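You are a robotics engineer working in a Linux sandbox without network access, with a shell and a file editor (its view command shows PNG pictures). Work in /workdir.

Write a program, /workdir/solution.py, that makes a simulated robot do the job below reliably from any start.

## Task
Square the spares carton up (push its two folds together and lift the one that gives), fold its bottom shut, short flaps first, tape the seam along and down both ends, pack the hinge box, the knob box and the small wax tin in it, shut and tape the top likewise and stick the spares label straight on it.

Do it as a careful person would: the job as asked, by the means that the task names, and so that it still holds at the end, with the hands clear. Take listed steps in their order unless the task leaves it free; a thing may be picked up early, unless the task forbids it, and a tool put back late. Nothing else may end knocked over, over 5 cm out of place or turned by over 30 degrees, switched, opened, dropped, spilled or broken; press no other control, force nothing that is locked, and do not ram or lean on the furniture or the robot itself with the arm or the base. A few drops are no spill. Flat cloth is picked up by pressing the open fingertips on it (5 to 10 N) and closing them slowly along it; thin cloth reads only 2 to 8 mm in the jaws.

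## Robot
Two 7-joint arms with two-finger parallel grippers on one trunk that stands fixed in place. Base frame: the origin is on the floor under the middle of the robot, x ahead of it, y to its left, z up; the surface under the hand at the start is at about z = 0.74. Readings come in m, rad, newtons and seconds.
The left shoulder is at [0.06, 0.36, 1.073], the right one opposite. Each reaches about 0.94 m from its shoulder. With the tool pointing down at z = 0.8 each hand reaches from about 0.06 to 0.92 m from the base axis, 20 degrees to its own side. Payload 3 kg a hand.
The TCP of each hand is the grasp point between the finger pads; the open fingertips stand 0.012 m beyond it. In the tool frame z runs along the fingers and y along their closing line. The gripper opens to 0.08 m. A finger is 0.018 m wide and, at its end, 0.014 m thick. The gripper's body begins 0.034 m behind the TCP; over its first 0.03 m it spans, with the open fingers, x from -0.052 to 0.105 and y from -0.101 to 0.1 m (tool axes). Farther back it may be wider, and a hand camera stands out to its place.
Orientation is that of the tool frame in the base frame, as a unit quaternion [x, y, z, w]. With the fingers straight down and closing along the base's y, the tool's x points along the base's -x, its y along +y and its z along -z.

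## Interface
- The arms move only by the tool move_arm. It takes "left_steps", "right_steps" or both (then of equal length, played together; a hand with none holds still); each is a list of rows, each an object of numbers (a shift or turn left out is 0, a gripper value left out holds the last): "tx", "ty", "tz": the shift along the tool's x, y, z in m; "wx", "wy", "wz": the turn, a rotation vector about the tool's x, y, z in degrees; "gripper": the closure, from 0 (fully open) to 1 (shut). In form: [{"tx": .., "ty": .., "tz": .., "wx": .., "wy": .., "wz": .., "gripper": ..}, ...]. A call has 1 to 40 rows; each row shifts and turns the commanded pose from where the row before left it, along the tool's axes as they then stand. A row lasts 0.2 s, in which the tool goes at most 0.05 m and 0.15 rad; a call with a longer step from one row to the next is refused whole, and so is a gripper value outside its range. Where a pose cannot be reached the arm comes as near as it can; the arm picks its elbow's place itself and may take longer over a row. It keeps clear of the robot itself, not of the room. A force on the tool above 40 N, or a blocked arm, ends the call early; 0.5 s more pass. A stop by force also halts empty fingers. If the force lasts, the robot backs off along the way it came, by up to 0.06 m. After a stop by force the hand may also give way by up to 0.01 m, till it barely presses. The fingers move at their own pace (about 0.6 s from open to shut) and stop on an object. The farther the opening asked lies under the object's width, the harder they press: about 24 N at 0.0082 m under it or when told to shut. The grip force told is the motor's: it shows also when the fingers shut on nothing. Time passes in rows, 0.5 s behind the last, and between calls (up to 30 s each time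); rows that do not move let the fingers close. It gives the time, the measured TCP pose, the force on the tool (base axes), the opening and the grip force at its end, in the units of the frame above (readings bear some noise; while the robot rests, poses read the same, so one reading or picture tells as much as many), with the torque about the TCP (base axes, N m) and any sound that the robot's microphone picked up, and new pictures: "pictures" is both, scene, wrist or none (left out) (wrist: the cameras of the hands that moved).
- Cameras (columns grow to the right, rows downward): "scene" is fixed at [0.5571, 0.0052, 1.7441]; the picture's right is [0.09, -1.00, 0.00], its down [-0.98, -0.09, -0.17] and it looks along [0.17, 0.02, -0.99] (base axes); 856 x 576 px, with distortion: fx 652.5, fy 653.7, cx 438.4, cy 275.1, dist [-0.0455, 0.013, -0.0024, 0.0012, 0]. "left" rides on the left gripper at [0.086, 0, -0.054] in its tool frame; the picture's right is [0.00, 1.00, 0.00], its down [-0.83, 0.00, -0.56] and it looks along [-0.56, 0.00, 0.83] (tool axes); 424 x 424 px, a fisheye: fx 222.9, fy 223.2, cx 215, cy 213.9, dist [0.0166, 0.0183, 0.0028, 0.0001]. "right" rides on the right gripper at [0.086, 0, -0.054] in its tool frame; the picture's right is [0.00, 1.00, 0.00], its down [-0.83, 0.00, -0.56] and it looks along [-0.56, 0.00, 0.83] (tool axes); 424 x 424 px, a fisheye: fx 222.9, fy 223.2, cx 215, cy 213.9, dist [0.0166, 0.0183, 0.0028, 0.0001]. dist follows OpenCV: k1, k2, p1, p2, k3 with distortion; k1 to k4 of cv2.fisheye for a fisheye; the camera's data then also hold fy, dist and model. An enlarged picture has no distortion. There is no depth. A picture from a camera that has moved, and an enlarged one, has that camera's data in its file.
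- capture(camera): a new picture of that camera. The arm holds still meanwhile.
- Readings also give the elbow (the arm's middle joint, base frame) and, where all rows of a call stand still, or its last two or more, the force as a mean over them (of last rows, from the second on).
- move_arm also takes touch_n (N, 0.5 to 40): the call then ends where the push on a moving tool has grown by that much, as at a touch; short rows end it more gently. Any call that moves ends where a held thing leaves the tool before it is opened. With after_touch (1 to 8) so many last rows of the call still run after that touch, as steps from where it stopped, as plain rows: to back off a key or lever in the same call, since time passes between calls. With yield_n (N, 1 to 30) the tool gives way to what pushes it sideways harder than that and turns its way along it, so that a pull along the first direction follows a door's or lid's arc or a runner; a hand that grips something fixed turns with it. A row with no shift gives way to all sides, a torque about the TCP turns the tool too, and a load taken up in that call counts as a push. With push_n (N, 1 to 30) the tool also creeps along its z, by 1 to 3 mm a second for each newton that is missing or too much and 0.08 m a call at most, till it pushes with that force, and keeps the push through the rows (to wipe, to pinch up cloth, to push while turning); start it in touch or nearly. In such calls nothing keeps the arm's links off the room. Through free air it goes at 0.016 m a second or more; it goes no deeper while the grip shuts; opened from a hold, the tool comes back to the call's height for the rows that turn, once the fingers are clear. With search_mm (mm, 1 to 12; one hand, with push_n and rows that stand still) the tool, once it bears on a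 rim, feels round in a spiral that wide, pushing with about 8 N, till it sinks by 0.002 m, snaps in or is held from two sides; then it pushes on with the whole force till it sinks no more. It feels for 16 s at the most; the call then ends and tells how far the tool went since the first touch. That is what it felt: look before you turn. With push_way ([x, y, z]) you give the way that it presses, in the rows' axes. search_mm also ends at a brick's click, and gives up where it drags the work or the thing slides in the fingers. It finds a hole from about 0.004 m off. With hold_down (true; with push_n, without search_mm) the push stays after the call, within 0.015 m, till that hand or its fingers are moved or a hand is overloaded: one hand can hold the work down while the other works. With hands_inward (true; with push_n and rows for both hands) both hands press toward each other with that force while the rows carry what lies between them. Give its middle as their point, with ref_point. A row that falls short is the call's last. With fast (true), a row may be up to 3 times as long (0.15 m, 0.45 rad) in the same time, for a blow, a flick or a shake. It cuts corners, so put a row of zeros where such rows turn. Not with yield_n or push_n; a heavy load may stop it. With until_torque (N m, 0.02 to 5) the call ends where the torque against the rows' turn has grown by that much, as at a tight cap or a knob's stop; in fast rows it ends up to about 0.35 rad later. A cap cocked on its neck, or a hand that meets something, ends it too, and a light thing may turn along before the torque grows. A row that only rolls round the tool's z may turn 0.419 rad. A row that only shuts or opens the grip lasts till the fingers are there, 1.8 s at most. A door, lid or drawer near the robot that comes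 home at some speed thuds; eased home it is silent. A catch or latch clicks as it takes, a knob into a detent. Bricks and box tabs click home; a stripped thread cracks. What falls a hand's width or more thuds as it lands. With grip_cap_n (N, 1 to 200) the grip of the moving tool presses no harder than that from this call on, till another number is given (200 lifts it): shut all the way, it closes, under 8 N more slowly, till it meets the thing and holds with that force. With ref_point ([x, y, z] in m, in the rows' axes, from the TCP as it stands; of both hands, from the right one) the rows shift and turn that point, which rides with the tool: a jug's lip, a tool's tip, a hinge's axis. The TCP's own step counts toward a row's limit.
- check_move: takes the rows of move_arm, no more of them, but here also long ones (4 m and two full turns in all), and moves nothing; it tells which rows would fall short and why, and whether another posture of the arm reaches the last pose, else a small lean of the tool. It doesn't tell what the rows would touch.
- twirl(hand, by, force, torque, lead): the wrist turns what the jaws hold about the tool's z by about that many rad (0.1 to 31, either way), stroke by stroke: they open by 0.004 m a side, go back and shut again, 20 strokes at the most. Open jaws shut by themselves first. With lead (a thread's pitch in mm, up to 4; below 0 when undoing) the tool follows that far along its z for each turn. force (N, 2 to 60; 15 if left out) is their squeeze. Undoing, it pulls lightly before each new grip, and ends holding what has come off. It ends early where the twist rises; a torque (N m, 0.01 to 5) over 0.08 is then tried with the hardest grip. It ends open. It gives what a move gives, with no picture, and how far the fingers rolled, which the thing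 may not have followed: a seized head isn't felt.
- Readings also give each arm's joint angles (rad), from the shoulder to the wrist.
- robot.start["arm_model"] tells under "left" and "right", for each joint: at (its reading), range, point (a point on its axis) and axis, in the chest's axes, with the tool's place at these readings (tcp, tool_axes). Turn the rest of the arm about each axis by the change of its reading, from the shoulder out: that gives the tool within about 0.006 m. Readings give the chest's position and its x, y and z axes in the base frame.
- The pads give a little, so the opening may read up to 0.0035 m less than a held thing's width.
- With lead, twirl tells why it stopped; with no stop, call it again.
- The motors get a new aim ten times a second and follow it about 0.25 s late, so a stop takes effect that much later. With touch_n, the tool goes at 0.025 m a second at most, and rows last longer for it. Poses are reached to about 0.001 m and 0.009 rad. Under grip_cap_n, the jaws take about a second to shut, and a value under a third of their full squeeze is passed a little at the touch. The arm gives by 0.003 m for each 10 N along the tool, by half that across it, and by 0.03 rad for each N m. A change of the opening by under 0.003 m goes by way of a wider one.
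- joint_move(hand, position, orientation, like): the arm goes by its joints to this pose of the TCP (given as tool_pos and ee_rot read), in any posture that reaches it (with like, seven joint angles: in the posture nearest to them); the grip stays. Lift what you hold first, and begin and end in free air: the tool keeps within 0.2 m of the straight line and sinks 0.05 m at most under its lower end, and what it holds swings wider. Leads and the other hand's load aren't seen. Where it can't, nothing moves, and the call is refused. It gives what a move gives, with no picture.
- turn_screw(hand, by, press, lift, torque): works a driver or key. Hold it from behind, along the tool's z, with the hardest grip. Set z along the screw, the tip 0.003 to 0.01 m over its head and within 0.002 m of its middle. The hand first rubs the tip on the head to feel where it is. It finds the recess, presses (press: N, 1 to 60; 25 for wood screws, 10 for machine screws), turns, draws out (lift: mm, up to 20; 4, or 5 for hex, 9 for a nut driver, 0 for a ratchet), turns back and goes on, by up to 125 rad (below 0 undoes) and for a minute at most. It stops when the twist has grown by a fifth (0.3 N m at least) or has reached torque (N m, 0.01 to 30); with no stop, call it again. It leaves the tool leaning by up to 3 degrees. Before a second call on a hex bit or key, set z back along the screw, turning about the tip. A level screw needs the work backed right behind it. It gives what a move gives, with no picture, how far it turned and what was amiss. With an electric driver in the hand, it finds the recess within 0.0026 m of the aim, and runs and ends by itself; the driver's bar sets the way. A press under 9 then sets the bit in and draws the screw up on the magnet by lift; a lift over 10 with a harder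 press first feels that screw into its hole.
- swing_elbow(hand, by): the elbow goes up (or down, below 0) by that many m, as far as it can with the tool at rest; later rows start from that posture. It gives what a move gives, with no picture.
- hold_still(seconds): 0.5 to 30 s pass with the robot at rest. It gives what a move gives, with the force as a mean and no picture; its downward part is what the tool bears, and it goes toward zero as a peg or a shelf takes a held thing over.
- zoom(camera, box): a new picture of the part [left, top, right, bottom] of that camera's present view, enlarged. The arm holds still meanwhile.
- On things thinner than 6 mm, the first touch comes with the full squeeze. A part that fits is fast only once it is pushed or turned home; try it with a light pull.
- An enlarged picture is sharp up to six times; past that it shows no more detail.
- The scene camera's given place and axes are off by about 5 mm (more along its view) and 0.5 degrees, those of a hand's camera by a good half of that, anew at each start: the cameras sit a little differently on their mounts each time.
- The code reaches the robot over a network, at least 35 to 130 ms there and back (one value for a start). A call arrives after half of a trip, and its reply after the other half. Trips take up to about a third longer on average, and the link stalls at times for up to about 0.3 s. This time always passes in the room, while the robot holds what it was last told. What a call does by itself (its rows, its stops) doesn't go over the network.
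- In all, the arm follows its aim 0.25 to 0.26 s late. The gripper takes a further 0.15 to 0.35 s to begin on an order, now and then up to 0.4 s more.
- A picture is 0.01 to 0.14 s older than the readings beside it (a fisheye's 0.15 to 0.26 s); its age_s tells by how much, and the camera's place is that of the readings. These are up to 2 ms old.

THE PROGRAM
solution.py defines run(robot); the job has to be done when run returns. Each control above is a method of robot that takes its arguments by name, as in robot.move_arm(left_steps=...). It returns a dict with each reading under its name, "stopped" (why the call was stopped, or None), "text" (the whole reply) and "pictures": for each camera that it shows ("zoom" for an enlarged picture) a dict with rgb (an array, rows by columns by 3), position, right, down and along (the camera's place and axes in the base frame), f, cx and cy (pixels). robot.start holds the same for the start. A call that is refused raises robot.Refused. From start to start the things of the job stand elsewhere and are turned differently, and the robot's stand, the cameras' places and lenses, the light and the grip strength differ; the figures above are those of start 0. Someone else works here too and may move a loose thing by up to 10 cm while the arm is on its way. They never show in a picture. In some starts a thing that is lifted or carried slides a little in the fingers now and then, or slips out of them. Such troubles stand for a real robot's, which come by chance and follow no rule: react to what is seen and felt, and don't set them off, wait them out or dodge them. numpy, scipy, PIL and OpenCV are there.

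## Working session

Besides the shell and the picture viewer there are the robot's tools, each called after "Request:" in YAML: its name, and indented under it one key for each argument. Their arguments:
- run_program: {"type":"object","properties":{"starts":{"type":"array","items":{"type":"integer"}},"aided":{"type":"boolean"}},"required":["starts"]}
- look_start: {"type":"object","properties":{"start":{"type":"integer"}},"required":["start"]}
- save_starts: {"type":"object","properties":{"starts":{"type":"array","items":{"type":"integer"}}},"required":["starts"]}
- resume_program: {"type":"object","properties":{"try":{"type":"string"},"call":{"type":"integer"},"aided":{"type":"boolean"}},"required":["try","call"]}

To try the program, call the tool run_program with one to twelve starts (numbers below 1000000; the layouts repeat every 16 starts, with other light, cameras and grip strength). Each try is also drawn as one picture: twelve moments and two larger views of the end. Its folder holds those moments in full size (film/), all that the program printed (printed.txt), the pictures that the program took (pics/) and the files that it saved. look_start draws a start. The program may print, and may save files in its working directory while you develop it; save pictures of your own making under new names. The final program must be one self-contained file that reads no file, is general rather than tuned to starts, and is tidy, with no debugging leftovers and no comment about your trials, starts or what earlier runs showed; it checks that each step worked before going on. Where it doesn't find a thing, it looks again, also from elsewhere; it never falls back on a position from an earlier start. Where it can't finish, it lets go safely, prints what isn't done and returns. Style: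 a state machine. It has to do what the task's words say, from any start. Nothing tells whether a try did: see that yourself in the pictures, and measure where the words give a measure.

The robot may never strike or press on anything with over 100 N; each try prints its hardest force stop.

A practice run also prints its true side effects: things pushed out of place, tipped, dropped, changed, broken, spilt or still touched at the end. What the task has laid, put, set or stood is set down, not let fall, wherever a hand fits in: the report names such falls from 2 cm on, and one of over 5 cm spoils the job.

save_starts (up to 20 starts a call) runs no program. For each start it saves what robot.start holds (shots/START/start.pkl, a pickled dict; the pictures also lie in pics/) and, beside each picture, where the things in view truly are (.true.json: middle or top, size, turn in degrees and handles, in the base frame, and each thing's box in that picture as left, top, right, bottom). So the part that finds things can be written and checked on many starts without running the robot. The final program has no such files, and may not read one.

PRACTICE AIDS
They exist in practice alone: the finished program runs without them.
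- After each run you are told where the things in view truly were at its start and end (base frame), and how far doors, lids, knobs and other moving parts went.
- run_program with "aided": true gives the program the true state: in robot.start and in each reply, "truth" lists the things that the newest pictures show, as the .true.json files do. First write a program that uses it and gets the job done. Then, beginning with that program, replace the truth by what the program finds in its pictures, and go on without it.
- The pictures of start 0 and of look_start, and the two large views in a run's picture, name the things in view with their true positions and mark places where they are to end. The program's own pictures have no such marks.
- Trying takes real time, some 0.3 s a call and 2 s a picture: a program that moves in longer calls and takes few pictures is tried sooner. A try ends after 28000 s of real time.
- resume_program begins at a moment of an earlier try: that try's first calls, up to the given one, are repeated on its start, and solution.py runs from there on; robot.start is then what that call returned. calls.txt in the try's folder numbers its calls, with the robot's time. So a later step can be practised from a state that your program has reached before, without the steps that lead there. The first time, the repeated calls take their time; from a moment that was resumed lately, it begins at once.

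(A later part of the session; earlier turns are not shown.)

```bash
cd /workdir && ls runs/070_start343/pics/*.png | xargs -n1 basename | tr '\n' ' ' | cut -c600-1500; echo; python3 dev/mt.py 4 424 'runs/070_start337/pics/47[79]_right.png' 'runs/070_start337/pics/489_right.png' 'runs/070_start337/pics/491_right.png' 'runs/070_start342/pics/51[68]_right.png' 'runs/070_start342/pics/52[79]_right.png'; cp pics/m.png pics/m1.png; cat src/p2.py; sed -n 1,60p src/p1.py
```

```text
t.png 240_left.png 240_right.png 243_left.png 256_left.png 258_left.png 258_right.png 267_left.png 267_right.png 273_left.png 273_right.png 282_left.png 282_right.png 293_left.png 293_right.png 302_left.png 302_right.png 313_right.png 322_right.png 349_left.png 349_right.png 355_left.png 357_left.png 363_right.png 373_right.png 406_left.png 406_right.png 412_left.png 412_right.png 414_left.png 414_right.png 434_left.png 434_right.png 438_left.png 438_right.png 440_left.png 440_right.png 459_left.png 459_right.png 464_left.png 464_right.png 466_left.png 466_right.png 485_left.png 485_right.png 490_left.png 490_right.png 492_left.png 492_right.png 511_left.png 511_right.png 515_left.png 515_right.png 517_left.png 517_right.png 537_left.png 537_right.png 541_left.png 541_right.png 543_left.png 543_right.png 563_left.png 563_right.png 

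8 (1696, 848)
# ---------------------------------------------------------------------------------------------- sight

# Each colour has a measure of the logarithms of red, green and blue, about 1 on it and 0 around it, that tells
# it apart in any light, and weights for the plain values, which put its edges in the right place.
COLOURS = {
    "card": (lambda r, g, b: (r - b + 0.3) / 0.75, (1, 0, -1)),
    "shaded card": (lambda r, g, b: (r - b + 0.35) / 0.6 + np.clip(5 - b, 0, 1) / 2, (1, 0, -1)),
    "green": (lambda r, g, b: (g - 0.7 * r - 0.3 * b - 0.3 * np.maximum(r - b, 0)) / 0.35, (-1.5, 1, -0.3)),
    "blue": (lambda r, g, b: (1.5 * b - r / 2 - g - 0.1) / 0.7, (-1, -0.7, 1)),
    "yellow": (lambda r, g, b: np.minimum((g - r / 2 - b / 2) / 0.35, (r - b + 0.2) / 0.8), (0.5, 0.5, -1)),
    "red": (lambda r, g, b: (r / 2 + b / 2 - g) / 0.4, (0.7, -1, 0.3)),
    "white": (lambda r, g, b: (r - np.log(70)) / 0.9 - 2 * np.maximum(np.abs(r - b) - 0.3, 0), (1, 0, 0)),
    "white on card": (lambda r, g, b: (b - np.log(90)) / 0.8, (0, 0, 1)),
}


class View:
    """One picture of a hand's camera. `mount` corrects the camera's stated place (a shift and a turn)."""

    def __init__(self, hand, picture, mount, width):
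        self.hand, self.mount, self.picture = hand, mount, picture
        self.position = np.array(picture["position"])
        self.axes = np.column_stack([unit(picture[axis]) for axis in ("right", "down", "along")])
        self.centre = np.array([picture["cx"], picture["cy"]]) - 0.5
        self.rgb = np.asarray(picture["rgb"], np.float32)
        self.gap = picture["f"] * np.arctan(width / 0.22) - 10
        self.maps = {}

    def colour(self, name):
        if name not in self.maps:
            measure, weights = COLOURS[name]
            likeness = np.clip(measure(*np.log(np.moveaxis(self.rgb, 2, 0) + 6)), -0.2, 1.3)
            self.maps[name] = np.dstack([likeness, self.rgb @ weights]).astype(np.float32)
        return self.maps[name]

    def pixels(self, points, mount=None):
        mount = self.mount if mount is None else mount
        rays = (points - self.position) @ self.axes
        x, y, z = np.moveaxis(rays + mount[:3] + np.cross(mount[3:], rays), -1, 0)
        radius = np.hypot(x, y) + 1e-12
        angle = np.arctan2(radius, z)
        scale = angle * np.polyval([*self.picture["dist"][::-1], 1], angle ** 2) / radius
        return self.centre + np.stack([self.picture["f"] * scale * x, self.picture["fy"] * scale * y], -1)

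    def shows(self, pixels):
        """Which pixels lie in the picture and clear of the camera's own hand."""
        right, low = np.moveaxis(pixels - self.centre, -1, 0)
        framed = (np.abs(right) < 203) & (low > -208) & (np.hypot(right, low) < 235)
        return framed & ((low < 48) | ((low < 115) & (np.abs(right) < self.gap)))

    def read(self, colour, pixels):
        """A colour's likeness and its plain weighted value at a grid of pixels."""
        grid = pixels.astype(np.float32)
        values = cv2.remap(self.colour(colour), grid, None, cv2.INTER_LINEAR, borderMode=cv2.BORDER_REPLICATE)
        return np.moveaxis(values, 2, 0)

    def tint(self, points, weights):
        """The logarithms of red, green and blue at a grid of points, summed with these weights."""
        return np.log(cv2.remap(self.rgb, self.pixels(points).astype(np.float32), None, cv2.INTER_LINEAR) + 6) @ weights

    def outline(self, solids):
        """Spots along the outline of some convex solids: two corners each and the share of the way between."""
        corners = np.concatenate(solids)
        rays = (corners - self.position) @ axes(corners.mean(0) - self.position, self.axes[:, 0])
        flat = (self.picture["f"] * rays[:, :2] / np.maximum(rays[:, 2:], 0.02)).astype(np.float32)
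        ends = np.cumsum([0] + [len(solid) for solid in solids])
        hulls = [low + cv2.convexHull(flat[low:high], returnPoints=False).ravel() for low, high in zip(ends, ends[1:])]
        first = np.concatenate(hulls)
        second = np.concatenate([np.roll(hull, -1) for hull in hulls])
        sides = flat[second] - flat[first]
        lengths = np.linalg.norm(sides, axis=1) + 1e-6
        outward = np.column_stack([sides[:, 1], -sides[:, 0]]) / lengths[:, None]
        marks = np.cumsum([0, *lengths])
        along = np.interp(np.arange(1, marks[-1] - 0.1, 3), marks, range(len(marks)))
        side, share = along.astype(int), along % 1
        beside = flat[first[side]] + share[:, None] * sides[side] + 2.5 * outward[side]
        beyond = beside @ outward.T - np.sum(flat[first] * outward, 1)
        free = np.maximum.reduceat(beyond, np.cumsum([0] + [len(hull) for hull in hulls[:-1]]), 1).min(1) > 0
        return first[side[free]], second[side[free]], share[free, None]

    def match(self, colour, solids, reach):
        """Looks for the colour's edge within `reach` pixels of each spot of the solids' outline."""
        first, second, share = self.outline(solids)
        corners = np.concatenate(solids)
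        spots = corners[first] + share * (corners[second] - corners[first])
        pixels = self.pixels(spots)
        ahead = self.pixels(spots + 0.01 * (corners[second] - corners[first])) - pixels
        normals = np.column_stack([ahead[:, 1], -ahead[:, 0]]) / (np.linalg.norm(ahead, axis=1)[:, None] + 1e-9)
        offsets = np.arange(-reach - 1, reach + 2)
        lines = self.read(colour, pixels[:, None] + np.arange(-reach - 4, reach + 5)[:, None] * normals[:, None])
        means = (lines[..., :-2] + lines[..., 1:-1] + lines[..., 2:]) / 3
        inside, (drop, steps) = means[0, :, :-4], means[..., :-4] - means[..., 4:]
        merit = (inside > 0.4) * np.clip(drop, 0, 0.5) * np.sqrt(np.maximum(steps, 0))
        peaks = (steps[:, 1:-1] >= steps[:, :-2]) & (steps[:, 1:-1] > steps[:, 2:])
        merit = merit[:, 1:-1] * peaks * np.exp(-0.5 * (offsets[1:-1] / reach) ** 2)
        row, top = np.arange(len(merit)), 1 + np.argmax(merit, 1)
        before, peak, after = (steps[row, top + k] for k in (-1, 0, 1))
        offset = offsets[top] + np.clip((after - before) / (2 * np.maximum(2 * peak - before - after, 1e-3)), -1, 1)
        edges = pixels + offset[:, None] * normals
        shown = self.shows(pixels)
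        found = shown & self.shows(edges) & (merit.max(1) > 0) & (drop[row, top] > 0.15) & (peak > 12)
        return Match(first[found], second[found], share[found], edges[found], normals[found], shown.sum(), len(shown))


@dataclass
class Match:
    """Edges found in a picture for spots on an outline, and how many spots were in sight, of how many."""
    first: np.ndarray
    second: np.ndarray
    share: np.ndarray
    edges: np.ndarray
    normals: np.ndarray
    shown: int
    spots: int

    def misses(self, view, corners, mount):
        spots = corners[self.first] + self.share * (corners[self.second] - corners[self.first])
        return np.sum((view.pixels(spots, mount) - self.edges) * self.normals, 1)


def fit(views, colour, model, guess, spread, reaches=(10, 6, 4, 3), aligning=False):
    """Adjusts the numbers of a model (numbers -> convex solids) till its outline lies on the colour's edges.

    `spread` says how far each number may be from the guess. When aligning, six more numbers for each hand
    follow the model's own: its camera's mount. Returns the numbers and the share of the outline that fits.
    """
    guess, spread = np.array(guess, float), np.array(spread, float)
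    own = len(guess) - 12 * aligning

    def misses(numbers):
        corners = np.concatenate(model(numbers[:own]))
        mounts = dict(zip(SIDE, numbers[own:].reshape(-1, 6)))
        return np.concatenate([match.misses(view, corners, mounts.get(view.hand))
                               for view, match in zip(views, matches)])

    numbers = guess.copy()
    for reach in reaches:
        matches = [view.match(colour, model(numbers[:own]), reach) for view in views]
        miss = misses(numbers)
        slopes = np.column_stack([(misses(numbers + nudge) - miss) * 100 for nudge in np.diag(spread / 100)])
        change = np.zeros(len(guess))
        for scale in reach * np.array([1, 0.5, 0.3, 0.2]):
            weights = 0.3 / (1 + ((miss + slopes @ change) / scale) ** 2) ** 2
            change = -np.linalg.solve(slopes.T * weights @ slopes + np.eye(len(guess)),
                                      slopes.T * weights @ miss + (numbers - guess) / spread)
        numbers += change * spread
    fullest = max(matches, key=lambda match: match.shown)
    shown = max(sum(match.shown for match in matches), 0.8 * fullest.spots, 1)
    return numbers, np.sum(np.abs(misses(numbers)) < 1.5) / shown


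def best(fits):
    return max(fits, key=lambda result: result[1])


def block(xs, ys, zs):
    return np.array(list(product(xs, ys, zs)), float)


def drum(x, y, radius, zs):
    return np.array([[x + radius * cos(angle), y + radius * sin(angle), z] for angle in range(0, 360, 15) for z in zs])


@dataclass(frozen=True, eq=False)
class Thing:
    """Something that lies level, known by the solids in it that have one colour (`in_shade`: if its sides are dark)."""
    name: str
    colour: str
    solids: tuple
    yaws: range
    size: tuple = ()
    in_shade: tuple = ()

    def model(self, place, shaded=False):
        frame = standing(*place)
        return [carry(frame, solid) for solid in (self.in_shade if shaded else self.solids)]

    def gap(self, place, points):
        """How far points lie from the thing's footprint, seen from above."""
        local = (np.asarray(points)[..., :2] - place[:2]) @ rot(Z, place[2])[:2, :2]
        return np.linalg.norm(np.maximum(np.abs(local) - np.array(self.size[:2]) / 2, 0), axis=-1)

    def rim(self, place, length=0.0, width=0.0):
        """Points round the footprint, made longer and wider by so much."""
        spots = block((-0.5, 0, 0.5), (-0.5, 0, 0.5), [0]) * np.add(self.size, (length, width, 0))
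        return carry(standing(*place), spots)

    def fit(self, views, place):
        """The place near this one that best fits the views, and how well it fits."""
        models = [partial(self.model, shaded=shaded) for shaded in {False, bool(self.in_shade)}]
        return best(fit(views, self.colour, model, place, [0.02, 0.02, 10, 0.0001], (8, 5, 3, 3)) for model in models)

    def search(self, views):
        """The best place (x, y, yaw, z) anywhere on the table, and how well it fits."""
        return best(self.fit(views, place) for view in views for place in self.candidates(view))

    def candidates(self, view):
        """The places where a stencil of the thing best fits the view, spread out as a map of the table."""
        corners = np.concatenate(self.solids)
        radius = np.linalg.norm(corners[:, :2], axis=1).max()
        cell = max(0.003, radius / 35)
        xs, ys = np.meshgrid(np.arange(0.36, 1.15, cell), np.arange(-0.8, 0.8, cell))
        pixels = view.pixels(np.stack([xs, ys, np.full_like(xs, TABLE + corners[:, 2].max())], -1))
        chart = np.where(view.shows(pixels), view.read(self.colour, pixels)[0], np.float32(0.3))
        half = int(radius / cell) + 4
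        responses = []
        for yaw in self.yaws:
            stencil = np.zeros((2 * half + 1,) * 2, np.float32)
            for solid in self.solids:
                cells = np.rint((solid @ rot(Z, yaw).T)[:, :2] / cell + half).astype(np.int32)
                cv2.fillConvexPoly(stencil, cv2.convexHull(cells), 1)
            border = cv2.dilate(stencil, np.ones((5, 5))) - stencil
            responses.append(cv2.filter2D(chart, -1, stencil / stencil.sum() - border / border.sum()))
        response, turned = np.where(xs > 0.5, np.max(responses, 0), -1), np.argmax(responses, 0)
        for _ in range(2):
            top = np.unravel_index(np.argmax(response), response.shape)
            yield np.array([xs[top], ys[top], self.yaws[turned[top]], TABLE])
            response[np.hypot(xs - xs[top], ys - ys[top]) < radius] = -1


def printed_box(name, colour, length, width, height):
    """A small box, known by the coloured patch on its lid."""
    patch = block((-0.4 * length, 0.4 * length), (-0.35 * width, 0.35 * width), [height])
    return Thing(name, colour, (patch,), range(0, 180, 15), (length, width, height))


HINGES = printed_box("hinge box", "green", 0.1, 0.048, 0.03)
KNOBS = printed_box("knob box", "blue", 0.085, 0.052, 0.036)
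TIN = Thing("small wax tin", "yellow", (drum(0, 0, 0.027, (0.002, 0.034)),), range(1), (0.056, 0.056, 0.034),
            in_shade=(drum(0, 0, 0.027, [0.033]),))
ITEMS = (HINGES, KNOBS, TIN)
GUN = Thing("tape gun", "red", (block((-0.1535, -0.03), (-0.026, -0.006), (0.018, 0.04)),
                                drum(0.037, 0.009, 0.037, [0.052])), range(0, 360, 10))
GUN_ROLL = np.array([0.037, 0.009, 0.029])
GUN_PARTS = (GUN.solids[0], drum(*GUN_ROLL[:2], 0.054, (0.006, 0.054)), drum(0.141, -0.05, 0.012, (0.006, 0.054)))
FEEDER_HEIGHT = 0.075
LABEL = Thing("spares label", "white", (block((-0.038, 0.038), (-0.057, 0.057), [FEEDER_HEIGHT]),), range(-170, 0, 10))
FLAT = Thing("flat carton", "card", (block((-0.1285, 0.1285), (0.03, 0.191), (0.004, 0.009)),
                                     block((-0.1315, 0.1315), (-0.191, 0.03), (0.008, 0.0125))),
             range(-60, 61, 6), (0.262, 0.38, 0.0125))


def fit_gun(views, frame, reaches=(6, 4, 3, 3)):
    """The frame near this one in which the gun's handle, roll and roller best fit the views, and how well."""
    def moved(numbers):
        return frame @ pose(numbers[:3], Rotation.from_rotvec(numbers[3:]).as_matrix())

    numbers, score = fit(views, "card", lambda numbers: [carry(moved(numbers), part) for part in GUN_PARTS],
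                         np.zeros(6), [0.02] * 3 + [0.3] * 3, reaches)
    return moved(numbers), score


def search_gun(views):
    """The frame of a gun in any posture, and how well it fits. Its handle is where the most views show red."""
    grid = block(np.arange(0.5, 1.1, 0.008), np.arange(-0.8, 0.3, 0.008), TABLE + np.linspace(0.01, 0.32, 40))
    pixels = [view.pixels(grid.reshape(-1, 40, 3)) for view in views]
    votes = sum(view.shows(spots) & (view.read("red", spots)[0] > 0.6) for view, spots in zip(views, pixels)).ravel()
    cloud = grid[votes >= np.sort(votes)[-40]]
    middle = np.median(cloud, 0)
    along = np.linalg.eigh(np.cov(cloud[np.linalg.norm(cloud - middle, axis=1) < 0.15].T))[1][:, -1]
    turns = (axes(sign * along, Z) @ rot(Y, -90) @ rot(X, spin) for sign in (1, -1) for spin in range(0, 360, 30))
    return best(fit_gun(views, pose(middle - turn @ [x, -0.016, 0.029], turn), (14, 10, 8, 6, 4, 3))
                for turn in turns for x in (-0.1, -0.07, 0))


# The opened carton: inside half sizes, board and flaps. Its frame has x along the seam and the front wall at -y.
HALF_LENGTH, HALF_WIDTH, BOARD, FLAP = 0.11, 0.08, 0.0035, 0.08


@dataclass(frozen=True)
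class Carton:
    """The opened carton: `lying` on its front wall, standing `inverted` on its top flaps, or `upright`.

    `shear` is the angle at its corners. The flaps that are uppermost (when lying, those toward the robot)
    are at 0 in line with their walls and at 90 when shut; `ends` are the short ones at -x and +x.
    """
    posture: str
    x: float
    y: float
    yaw: float
    shear: float = 90
    front: float = 0
    back: float = 0
    ends: tuple = (0, 0)

    @property
    def frame(self):
        level = standing(self.x, self.y, self.yaw)
        if self.posture != "lying":
            return level
        return level @ pose([0.131, 0, BOARD + HALF_WIDTH * sin(self.shear)], axes(-X, -Y))

    @property
    def across(self):
        """The direction of the short walls."""
        return np.array([cos(self.shear), sin(self.shear), 0])

    @property
    def long_hinge(self):
        return 0.103 if self.posture == "upright" else 0.182

    @property
    def short_hinge(self):
        return self.long_hinge - 0.0035

    @property
    def top(self):
        return self.long_hinge + BOARD / 2

    def is_under(self, point):
        return np.all(np.abs(carry(np.linalg.inv(self.frame), point)[:2]) < [HALF_LENGTH, HALF_WIDTH])

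    def numbers(self):
        return [self.x, self.y, self.yaw, self.shear, self.front, self.back, *self.ends]

    def adjusted(self, numbers):
        return Carton(self.posture, *numbers[:6], tuple(numbers[6:]))

    def solids(self):
        across = self.across
        plates = [(-HALF_WIDTH * across, X, HALF_LENGTH, self.long_hinge, self.front),
                  (HALF_WIDTH * across, -X, HALF_LENGTH, self.long_hinge, self.back),
                  (-HALF_LENGTH * X, -across, HALF_WIDTH, self.short_hinge, self.ends[0]),
                  (HALF_LENGTH * X, across, HALF_WIDTH, self.short_hinge, self.ends[1])]
        solids = []
        for middle, along, half, hinge, fold in plates:
            out = np.cross(along, Z)
            wall = block((-half - 0.002, half + 0.002), (0, BOARD), (self.long_hinge - hinge, hinge))
            flap = block((0.002 - half, half - 0.002), (-BOARD / 2, BOARD / 2), (0, FLAP)) @ rot(X, fold).T
            solids += [middle + solid @ [along, out, Z] for solid in (wall, flap + [0, BOARD / 2, hinge])]
        if self.posture == "upright":
            solids.append(block((-HALF_LENGTH, HALF_LENGTH), (-HALF_WIDTH, HALF_WIDTH), (0, 0.007)))
        frame = self.frame
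        return [carry(frame, solid) for solid in solids]

    def fit(self, views):
        """The carton that best fits the views, starting from this one, and how well it fits.

        The views tell little about upright front and short flaps, so those not yet folded are taken as straight.
        """
        front, front_slack = (-2.5, 0.5) if abs(self.front) < 10 else (self.front, 12)
        ends, end_slack = ((0, 0), 0.5) if min(self.ends) < 10 else (self.ends, 10)
        numbers, score = fit(views, "shaded card", lambda numbers: self.adjusted(numbers).solids(),
                             replace(self, front=front, ends=ends).numbers(),
                             [0.03, 0.03, 10, 8, front_slack, 12, end_slack, end_slack], (18, 14, 10, 7, 5, 3, 3))
        return self.adjusted(numbers), score

    def taped(self, views):
        """The share of the seam that has tape across it, which is redder than the board beside it."""
        spots = carry(self.frame, block(np.linspace(-0.1, 0.1, 41), (-0.055, -0.008, 0.008, 0.055), [self.top]))
        redness = np.mean([view.tint(spots.reshape(-1, 4, 3), [1, 0, -1]) for view in views], 0)
        return np.mean(redness[:, 1:3].min(1) > np.median(redness[:, ::3]) + 0.25)

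    def taped_down(self, view, end):
        """The same for the upper 4 cm of the wall at one end (-1 or 1), where the tape has a blue sheen."""
        def redness(*strips):
            ys = np.concatenate([np.linspace(*strip, 12) for strip in strips])
            spots = block([end * (HALF_LENGTH + BOARD)], ys, self.top - np.linspace(0.012, 0.04, 8))
            spots = carry(self.frame, spots @ [X, self.across, Z])
            return view.tint(spots.reshape(len(ys), -1, 3), [1, -1.2, 0.2]).mean(0)

        return np.mean(redness((-0.016, 0.016)) > redness((-0.06, -0.036), (0.036, 0.06)) + 0.035)
"""Erects, tapes, packs, shuts and labels the spares carton.

The file has four parts: poses, the arms, sight (outlines of simple solids are fitted to the pictures of
the two hand cameras) and the job itself, a state machine. Lengths are in metres and angles in degrees.
"""
from collections import Counter
from contextlib import suppress
from dataclasses import dataclass, replace
from functools import partial
from itertools import product

import cv2
import numpy as np
from scipy.spatial.transform import Rotation

X, Y, Z = np.eye(3)
SIDE = {"left": 1, "right": -1}
TABLE = 0.74

# The hand, in its tool frame.
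OPEN = 0.08
FINGERTIP = 0.012
FINGER_HALF_WIDTH = 0.009
FINGER_THICKNESS = 0.014
CAMERA = np.array([0.086, 0.0, -0.054])
GIVE = 0.0005  # metres by which the arm gives way for each newton


class Setback(Exception):
    """A step did not turn out as it should."""


# ---------------------------------------------------------------------------------------------- poses

def sin(degrees):
    return np.sin(np.radians(degrees))


def cos(degrees):
    return np.cos(np.radians(degrees))


def wrap(degrees, period=360):
    return (degrees + period / 2) % period - period / 2


def unit(vector):
    return np.asarray(vector, float) / np.linalg.norm(vector)


def heading(vector):
    return np.degrees(np.arctan2(vector[1], vector[0]))


def rot(axis, degrees):
    return Rotation.from_rotvec(unit(axis) * np.radians(degrees)).as_matrix()


def pose(position, rotation=np.eye(3)):
    matrix = np.eye(4)
```

View /workdir/pics/m1.png

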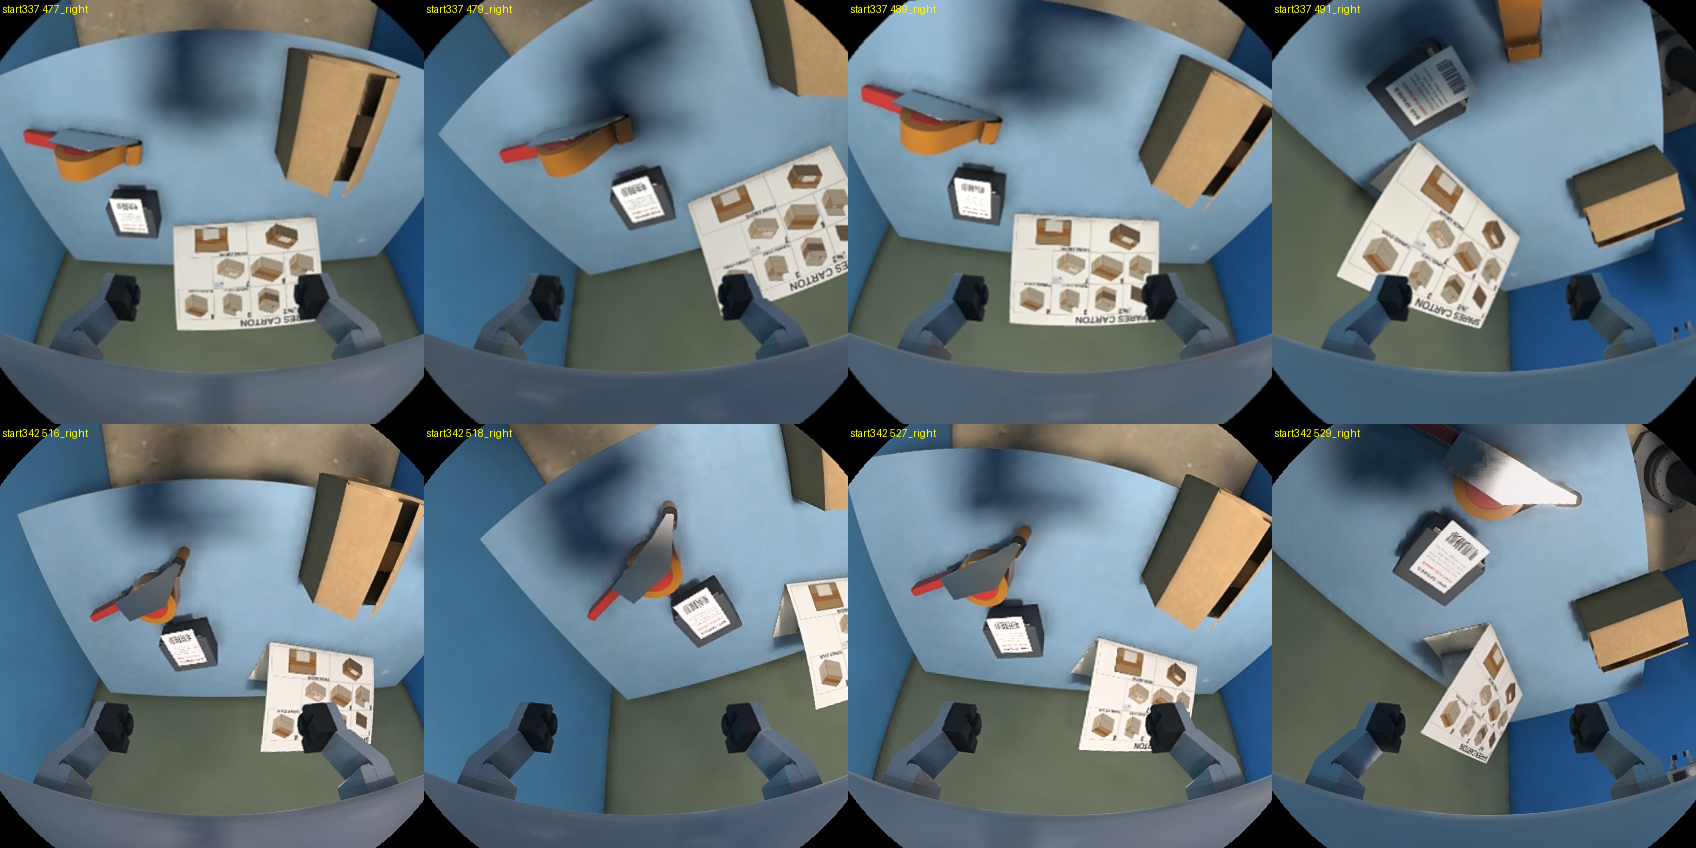

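```bash
cd /workdir && python3 dev/mt.py 4 424 'runs/070_start343/pics/363_right.png' 'runs/070_start343/pics/373_right.png' 'runs/070_start343/pics/412_right.png' 'runs/070_start343/pics/00[1-9]_right.png' ; sed -n 60,283p src/p1.py; sed -n 1,18p src/p3.py;  sed -n 66,96p src/p3.py; sed -n 325,350p runs/070_start343/calls.txt | tr '\n' ';'
```

```text
6 (1696, 848)
    matrix = np.eye(4)
    matrix[:3, :3], matrix[:3, 3] = rotation, position
    return matrix


def standing(x, y, yaw, z=TABLE):
    """The frame of a thing that stands level."""
    return pose([x, y, z], rot(Z, yaw))


def axes(z, x):
    """The rotation with this z axis whose x axis lies as near as it can to the one given."""
    y = unit(np.cross(z, x))
    return np.column_stack([np.cross(y, unit(z)), y, unit(z)])


def down(yaw):
    """Fingers straight down; at yaw 0 the hand's camera is on the robot's side."""
    return rot(Z, yaw) @ axes(-Z, -X)


def carry(frame, points):
    """Points given in a frame, in the axes that the frame is given in."""
    return np.asarray(points, float) @ frame[:3, :3].T + frame[:3, 3]


def shifted(frame, by):
    return pose(frame[:3, 3] + by, frame[:3, :3])


def raised(frame, by):
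    return shifted(frame, by * Z)


def backed(frame, by):
    """A hand pose drawn back along the fingers."""
    return shifted(frame, -by * frame[:3, 2])


def touching(point, rotation, across=0.0, along=0.0):
    """The hand pose that puts a spot on the fingers' ends (its tool x and y) at a point."""
    return pose(np.asarray(point) - rotation @ [across, along, FINGERTIP], rotation)


def between(start, end):
    """Shift and rotation vector (rad) from one pose to another, in the first one's axes."""
    step = np.linalg.inv(start) @ end
    return step[:3, 3], Rotation.from_matrix(step[:3, :3]).as_rotvec()


def blend(start, end, share):
    shift, turn = between(start, end)
    return start @ pose(share * shift, Rotation.from_rotvec(share * turn).as_matrix())


# ----------------------------------------------------------------------------------------------- arms

class Arms:
    """Moves the hands through poses given in the base frame and keeps the newest readings."""

    def __init__(self, robot):
        self.robot = robot
        self.reply = robot.start
        self.aim = {hand: self.at(hand) for hand in SIDE}
        self.load = {hand: 0.0 for hand in SIDE}
        self.sounds = ""

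    def at(self, hand):
        return pose(self.reply[f"{hand}_tool_pos"], Rotation.from_quat(self.reply[f"{hand}_ee_rot"]).as_matrix())

    def force(self, hand):
        """What pushes on the hand, apart from the weight of its load."""
        return np.array(self.reply[f"{hand}_ft_force"]) + self.load[hand] * Z

    def width(self, hand):
        return self.reply[f"{hand}_grip_width"]

    def shoulder(self, hand):
        return np.array(self.reply["chest position"]) + [0.06, 0.36 * SIDE[hand], 0]

    def wrist(self, hand, target):
        """Where the wrist is for a hand pose, from the shoulder."""
        return backed(target, 0.21)[:3, 3] - self.shoulder(hand)

    def twist(self, hand, target):
        """How far the last joint is turned for a pose with the fingers roughly down, outward being positive."""
        return wrap(SIDE[hand] * (heading(-target[:3, 0]) - heading(self.wrist(hand, target))) + 45) - 45

    def slack(self, hand, target):
        """By how much the arm is longer than a pose needs."""
        wrist = self.wrist(hand, target)
        axial = wrist @ target[:3, 2]
        radial = np.linalg.norm(wrist - axial * target[:3, 2])
        return 0.705 - np.hypot(axial, radial - 0.088)

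    def reaches(self, hand, target, spare=0.0):
        """Whether the arm is long enough for a pose and its last joint turns far enough."""
        return self.slack(hand, target) > spare and -200 < self.twist(hand, target) < 105

    def drawn_in(self, hand, target):
        """A pose, brought nearer to the shoulder if the arm is too short for it."""
        return shifted(target, 1.5 * min(self.slack(hand, target) - 0.01, 0) * unit(self.wrist(hand, target) * (X + Y)))

    def wound(self, hand, way):
        """A way from the hand's aim, with half-way poses where the short way round would pass the wrist's stop."""
        poses = []
        for start, end in zip([self.aim[hand], *way], way):
            first, last = (heading(self.wrist(hand, at)) + SIDE[hand] * self.twist(hand, at) for at in (start, end))
            if abs(last - first) > 150 and max(start[2, 2], end[2, 2]) < -0.45:
                poses.append(pose(blend(start, end, 0.4)[:3, 3], down((first + last) / 2)))
            poses.append(end)
        return poses

    def move(self, left=None, right=None, step=0.04, turn=0.13, width=None, **options):
        """Takes one hand or both through poses, by at most `step` m and `turn` rad a row.

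        Returns whether a touch (option touch_n) ended the move. Any other stop is a setback.
        """
        ways = {hand: way for hand, way in (("left", left), ("right", right)) if way is not None}
        widths = width if isinstance(width, dict) else {hand: width for hand in ways}
        for hand, way in ways.items():
            if np.linalg.norm(self.force(hand)) < 1.6:
                self.aim[hand] = self.at(hand)
            ways[hand] = self.wound(hand, [way] if isinstance(way, np.ndarray) else list(way))
        rows = self.rows(ways, step, turn)
        for first in range(0, len(rows), 40):
            steps = {f"{hand}_steps": [] for hand in ways}
            for row, hand in product(rows[first:first + 40], ways):
                shift, spin = between(self.aim[hand], row[hand])
                values = map(float, [*shift, *np.degrees(spin)])
                steps[f"{hand}_steps"].append(dict(zip(("tx", "ty", "tz", "wx", "wy", "wz"), values)))
                self.aim[hand] = row[hand]
            for hand in ways:
                if widths.get(hand) is not None:
                    steps[f"{hand}_steps"][0]["gripper"] = self.closure(widths[hand])
            if self.play(steps, options):
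                return True
            self.check_arrival(ways)
        return False

    def rows(self, ways, step, turn):
        """Cuts the hands' ways into rows that keep in time with each other and begin and end gently."""
        legs = max(map(len, ways.values()))
        ways = {hand: [self.aim[hand]] + way + way[-1:] * (legs - len(way)) for hand, way in ways.items()}
        lengths = [max(np.linalg.norm(part) / most + 1e-6 for way in ways.values()
                       for part, most in zip(between(way[leg], way[leg + 1]), (step, turn))) for leg in range(legs)]
        total = sum(lengths)
        pace = [0.6] + [1.0] * int(np.ceil(max(total - 1.3, 0))) + [0.5, 0.2] if total > 0.3 else [1.0]
        progress = np.interp(np.cumsum(pace) / sum(pace) * total, np.cumsum([0] + lengths), range(legs + 1))
        return [{hand: blend(way[leg], way[leg + 1], reached - leg) for hand, way in ways.items()}
                for reached in progress for leg in [min(int(reached), legs - 1)]]

    def play(self, steps, options):
        """Sends rows to the robot and notes what it heard. Returns whether a wanted touch ended them."""
        self.reply = self.robot.move_arm(**steps, **options)
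        self.sounds += str(self.reply.get("heard") or "")
        stopped = self.reply["stopped"]
        if stopped:
            self.aim = {hand: self.at(hand) for hand in SIDE}
            if "touch_n" not in options or "as much as" not in stopped:
                raise Setback(f"the arm {stopped}")
        return bool(stopped)

    def check_arrival(self, hands):
        """Takes a small miss into the hand's aim; a large one is a setback."""
        for hand in hands:
            shift, turn = map(np.linalg.norm, between(self.at(hand), self.aim[hand]))
            shift -= 0.0008 * np.linalg.norm(self.force(hand))
            if shift > 0.006 or turn > 0.07:
                self.aim[hand] = self.at(hand)
            if shift > 0.025 or turn > 0.25:
                raise Setback(f"the {hand} hand fell short of its aim")

    @staticmethod
    def closure(width):
        return float(np.clip(1 - width / OPEN, 0, 1))

    def grip(self, hand, width, newtons=200):
        """Sends the fingers to an opening, with so much squeeze at most, and returns the one that they reach."""
        self.play({f"{hand}_steps": [{"gripper": self.closure(width)}]}, {"grip_cap_n": newtons})
        return self.width(hand)

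    def rest(self, *hands, **options):
        """Holds still for a steady reading."""
        self.play({f"{hand}_steps": [{}, {}] for hand in hands}, options)

    def lift_elbow(self, hand, inward=0.0):
        """Over many moves the elbow creeps out toward the side wall; in free air, this brings it back on top.

        Before moves that swing it far out, the upper arm is to be rolled `inward` (rad) besides.
        """
        for _ in range(4):
            joints = list(self.reply[f"{hand}_joint angles"])
            if abs(joints[2] + inward) < 0.15:
                return
            joints[0], joints[2] = joints[0] + (joints[2] + inward) * np.cos(joints[1]), -inward
            self.reply = self.robot.joint_move(hand=hand, position=list(self.reply[f"{hand}_tool_pos"]),
                                               orientation=list(self.reply[f"{hand}_ee_rot"]), like=joints)
            self.aim[hand] = self.at(hand)

    def feel(self, hand, target, newtons):
        """Moves toward a pose till the hand touches something, which has to be felt twice in one place to count."""
        touched = None
        for _ in range(6):
            if not self.move(**{hand: target}, touch_n=newtons):
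                return False
            before, touched = touched, self.at(hand)[:3, 3]
            if before is not None and np.linalg.norm(touched - before) < 0.004:
                break
        return True

    def push(self, hand, direction, newtons, seconds=1.5, **options):
        """Creeps along a direction till the hand bears on something with this force."""
        way = [float(part) for part in self.aim[hand][:3, :3].T @ direction]
        self.play({f"{hand}_steps": [{}] * round(seconds / 0.2)}, dict(options, push_n=newtons, push_way=way))
        self.aim[hand] = shifted(self.at(hand), GIVE * newtons * direction)


def gaze(target, yaw, tilt, distance):
    """The hand pose whose camera has `target` in the middle of what the fingers leave free."""
    rotation = rot(Z, yaw) @ rot(Y, -tilt) @ down(0)
    return pose(np.asarray(target) - rotation @ (CAMERA + distance * np.array([-sin(14), 0, cos(14)])), rotation)


# ------------------------------------------------------------------------------- hand poses for the work

STATION_X = 0.64
TRAVEL_Z = 1.07
GUN_WEIGHT = 4.1
GUN_ROLLER = np.array([0.141, -0.05, 0.029])
ROLLER_RADIUS = 0.012
TAPE_END = 0.047
HANDLE = 0.022
GUN_GRASP = pose([-0.036, -0.016, 0.029], down(0))
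GUN_HANDLE = block((-0.136, -0.036), (-0.027, -0.005), (0.012, 0.04))


def aloft(hand_pose, height=TRAVEL_Z):
    """The same pose, raised to a height from which the hand can travel."""
    return raised(hand_pose, max(height - hand_pose[2, 3], 0))



def sagged(droop, slid, aside=0.0, swung=0.0):
    """The grasp of a gun that has drooped about the fingers' closing line and slid along the fingers."""
    return GUN_GRASP @ np.linalg.inv(pose([0, aside, slid], rot(Y, droop) @ rot(Z, swung)))


def with_gun(carton, grasp, x, height, slope, y):
    """The hand that holds the gun's roller at a point over the seam, the gun sloping down away from the robot."""
    forward, up = cos(slope) * X - sin(slope) * Z, sin(slope) * X + cos(slope) * Z
    rotation = np.column_stack([forward, up, np.cross(forward, up)])
    return carton.frame @ pose([x, y, carton.top + height] - rotation @ GUN_ROLLER, rotation) @ grasp


def on_long_walls(carton, height, roll, slope, gap):
    """Both open hands, pointing at each other, with their fingers' ends on the two long walls."""
    reach = HALF_WIDTH + BOARD + gap + FINGER_HALF_WIDTH * abs(sin(slope))
    height += FINGER_HALF_WIDTH * (1 - cos(slope))
    return tuple(carton.frame @ touching([0, side * reach, height],
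                                         rot(Y, roll) @ rot(X, side * slope) @ axes(-side * Y, Z)) for side in (1, -1))


def in_carton(carton, x, height, roll):
    """The hand, which only just fits, inside the carton; a roll swings its fingers toward the near end."""
    return carton.frame @ pose([x - 0.068 * sin(roll), -0.025, height], rot(Y, roll) @ down(-90))


def pinching(frame, x, height, pitch, width=0.0):
    """The hand that slopes down along a frame's x, with the inner edge of its lower fingertip at a point."""
    rotation = axes(cos(pitch) * X - sin(pitch) * Z, -Y)
    return frame @ touching([x, 0, height], rotation, along=-np.sign(rotation[2, 1]) * width / 2)

325 773.9 s joint_move;326 778.3 s move_arm;327 782.3 s move_arm;328 787.5 s move_arm;329 790.3 s move_arm;330 793.1 s move_arm;331 794.4 s move_arm;332 795.6 s move_arm;333 797.6 s move_arm;334 799.6 s move_arm;335 803.4 s move_arm;336 806.2 s move_arm;337 808.1 s joint_move;338 809.8 s move_arm;339 811.2 s move_arm;340 813.4 s move_arm;341 814.8 s move_arm;342 817.0 s move_arm;343 818.4 s move_arm;344 820.4 s move_arm;345 821.7 s move_arm;346 823.9 s move_arm;347 825.3 s move_arm;348 827.5 s move_arm;349 828.9 s move_arm;350 830.9 s move_arm;
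```

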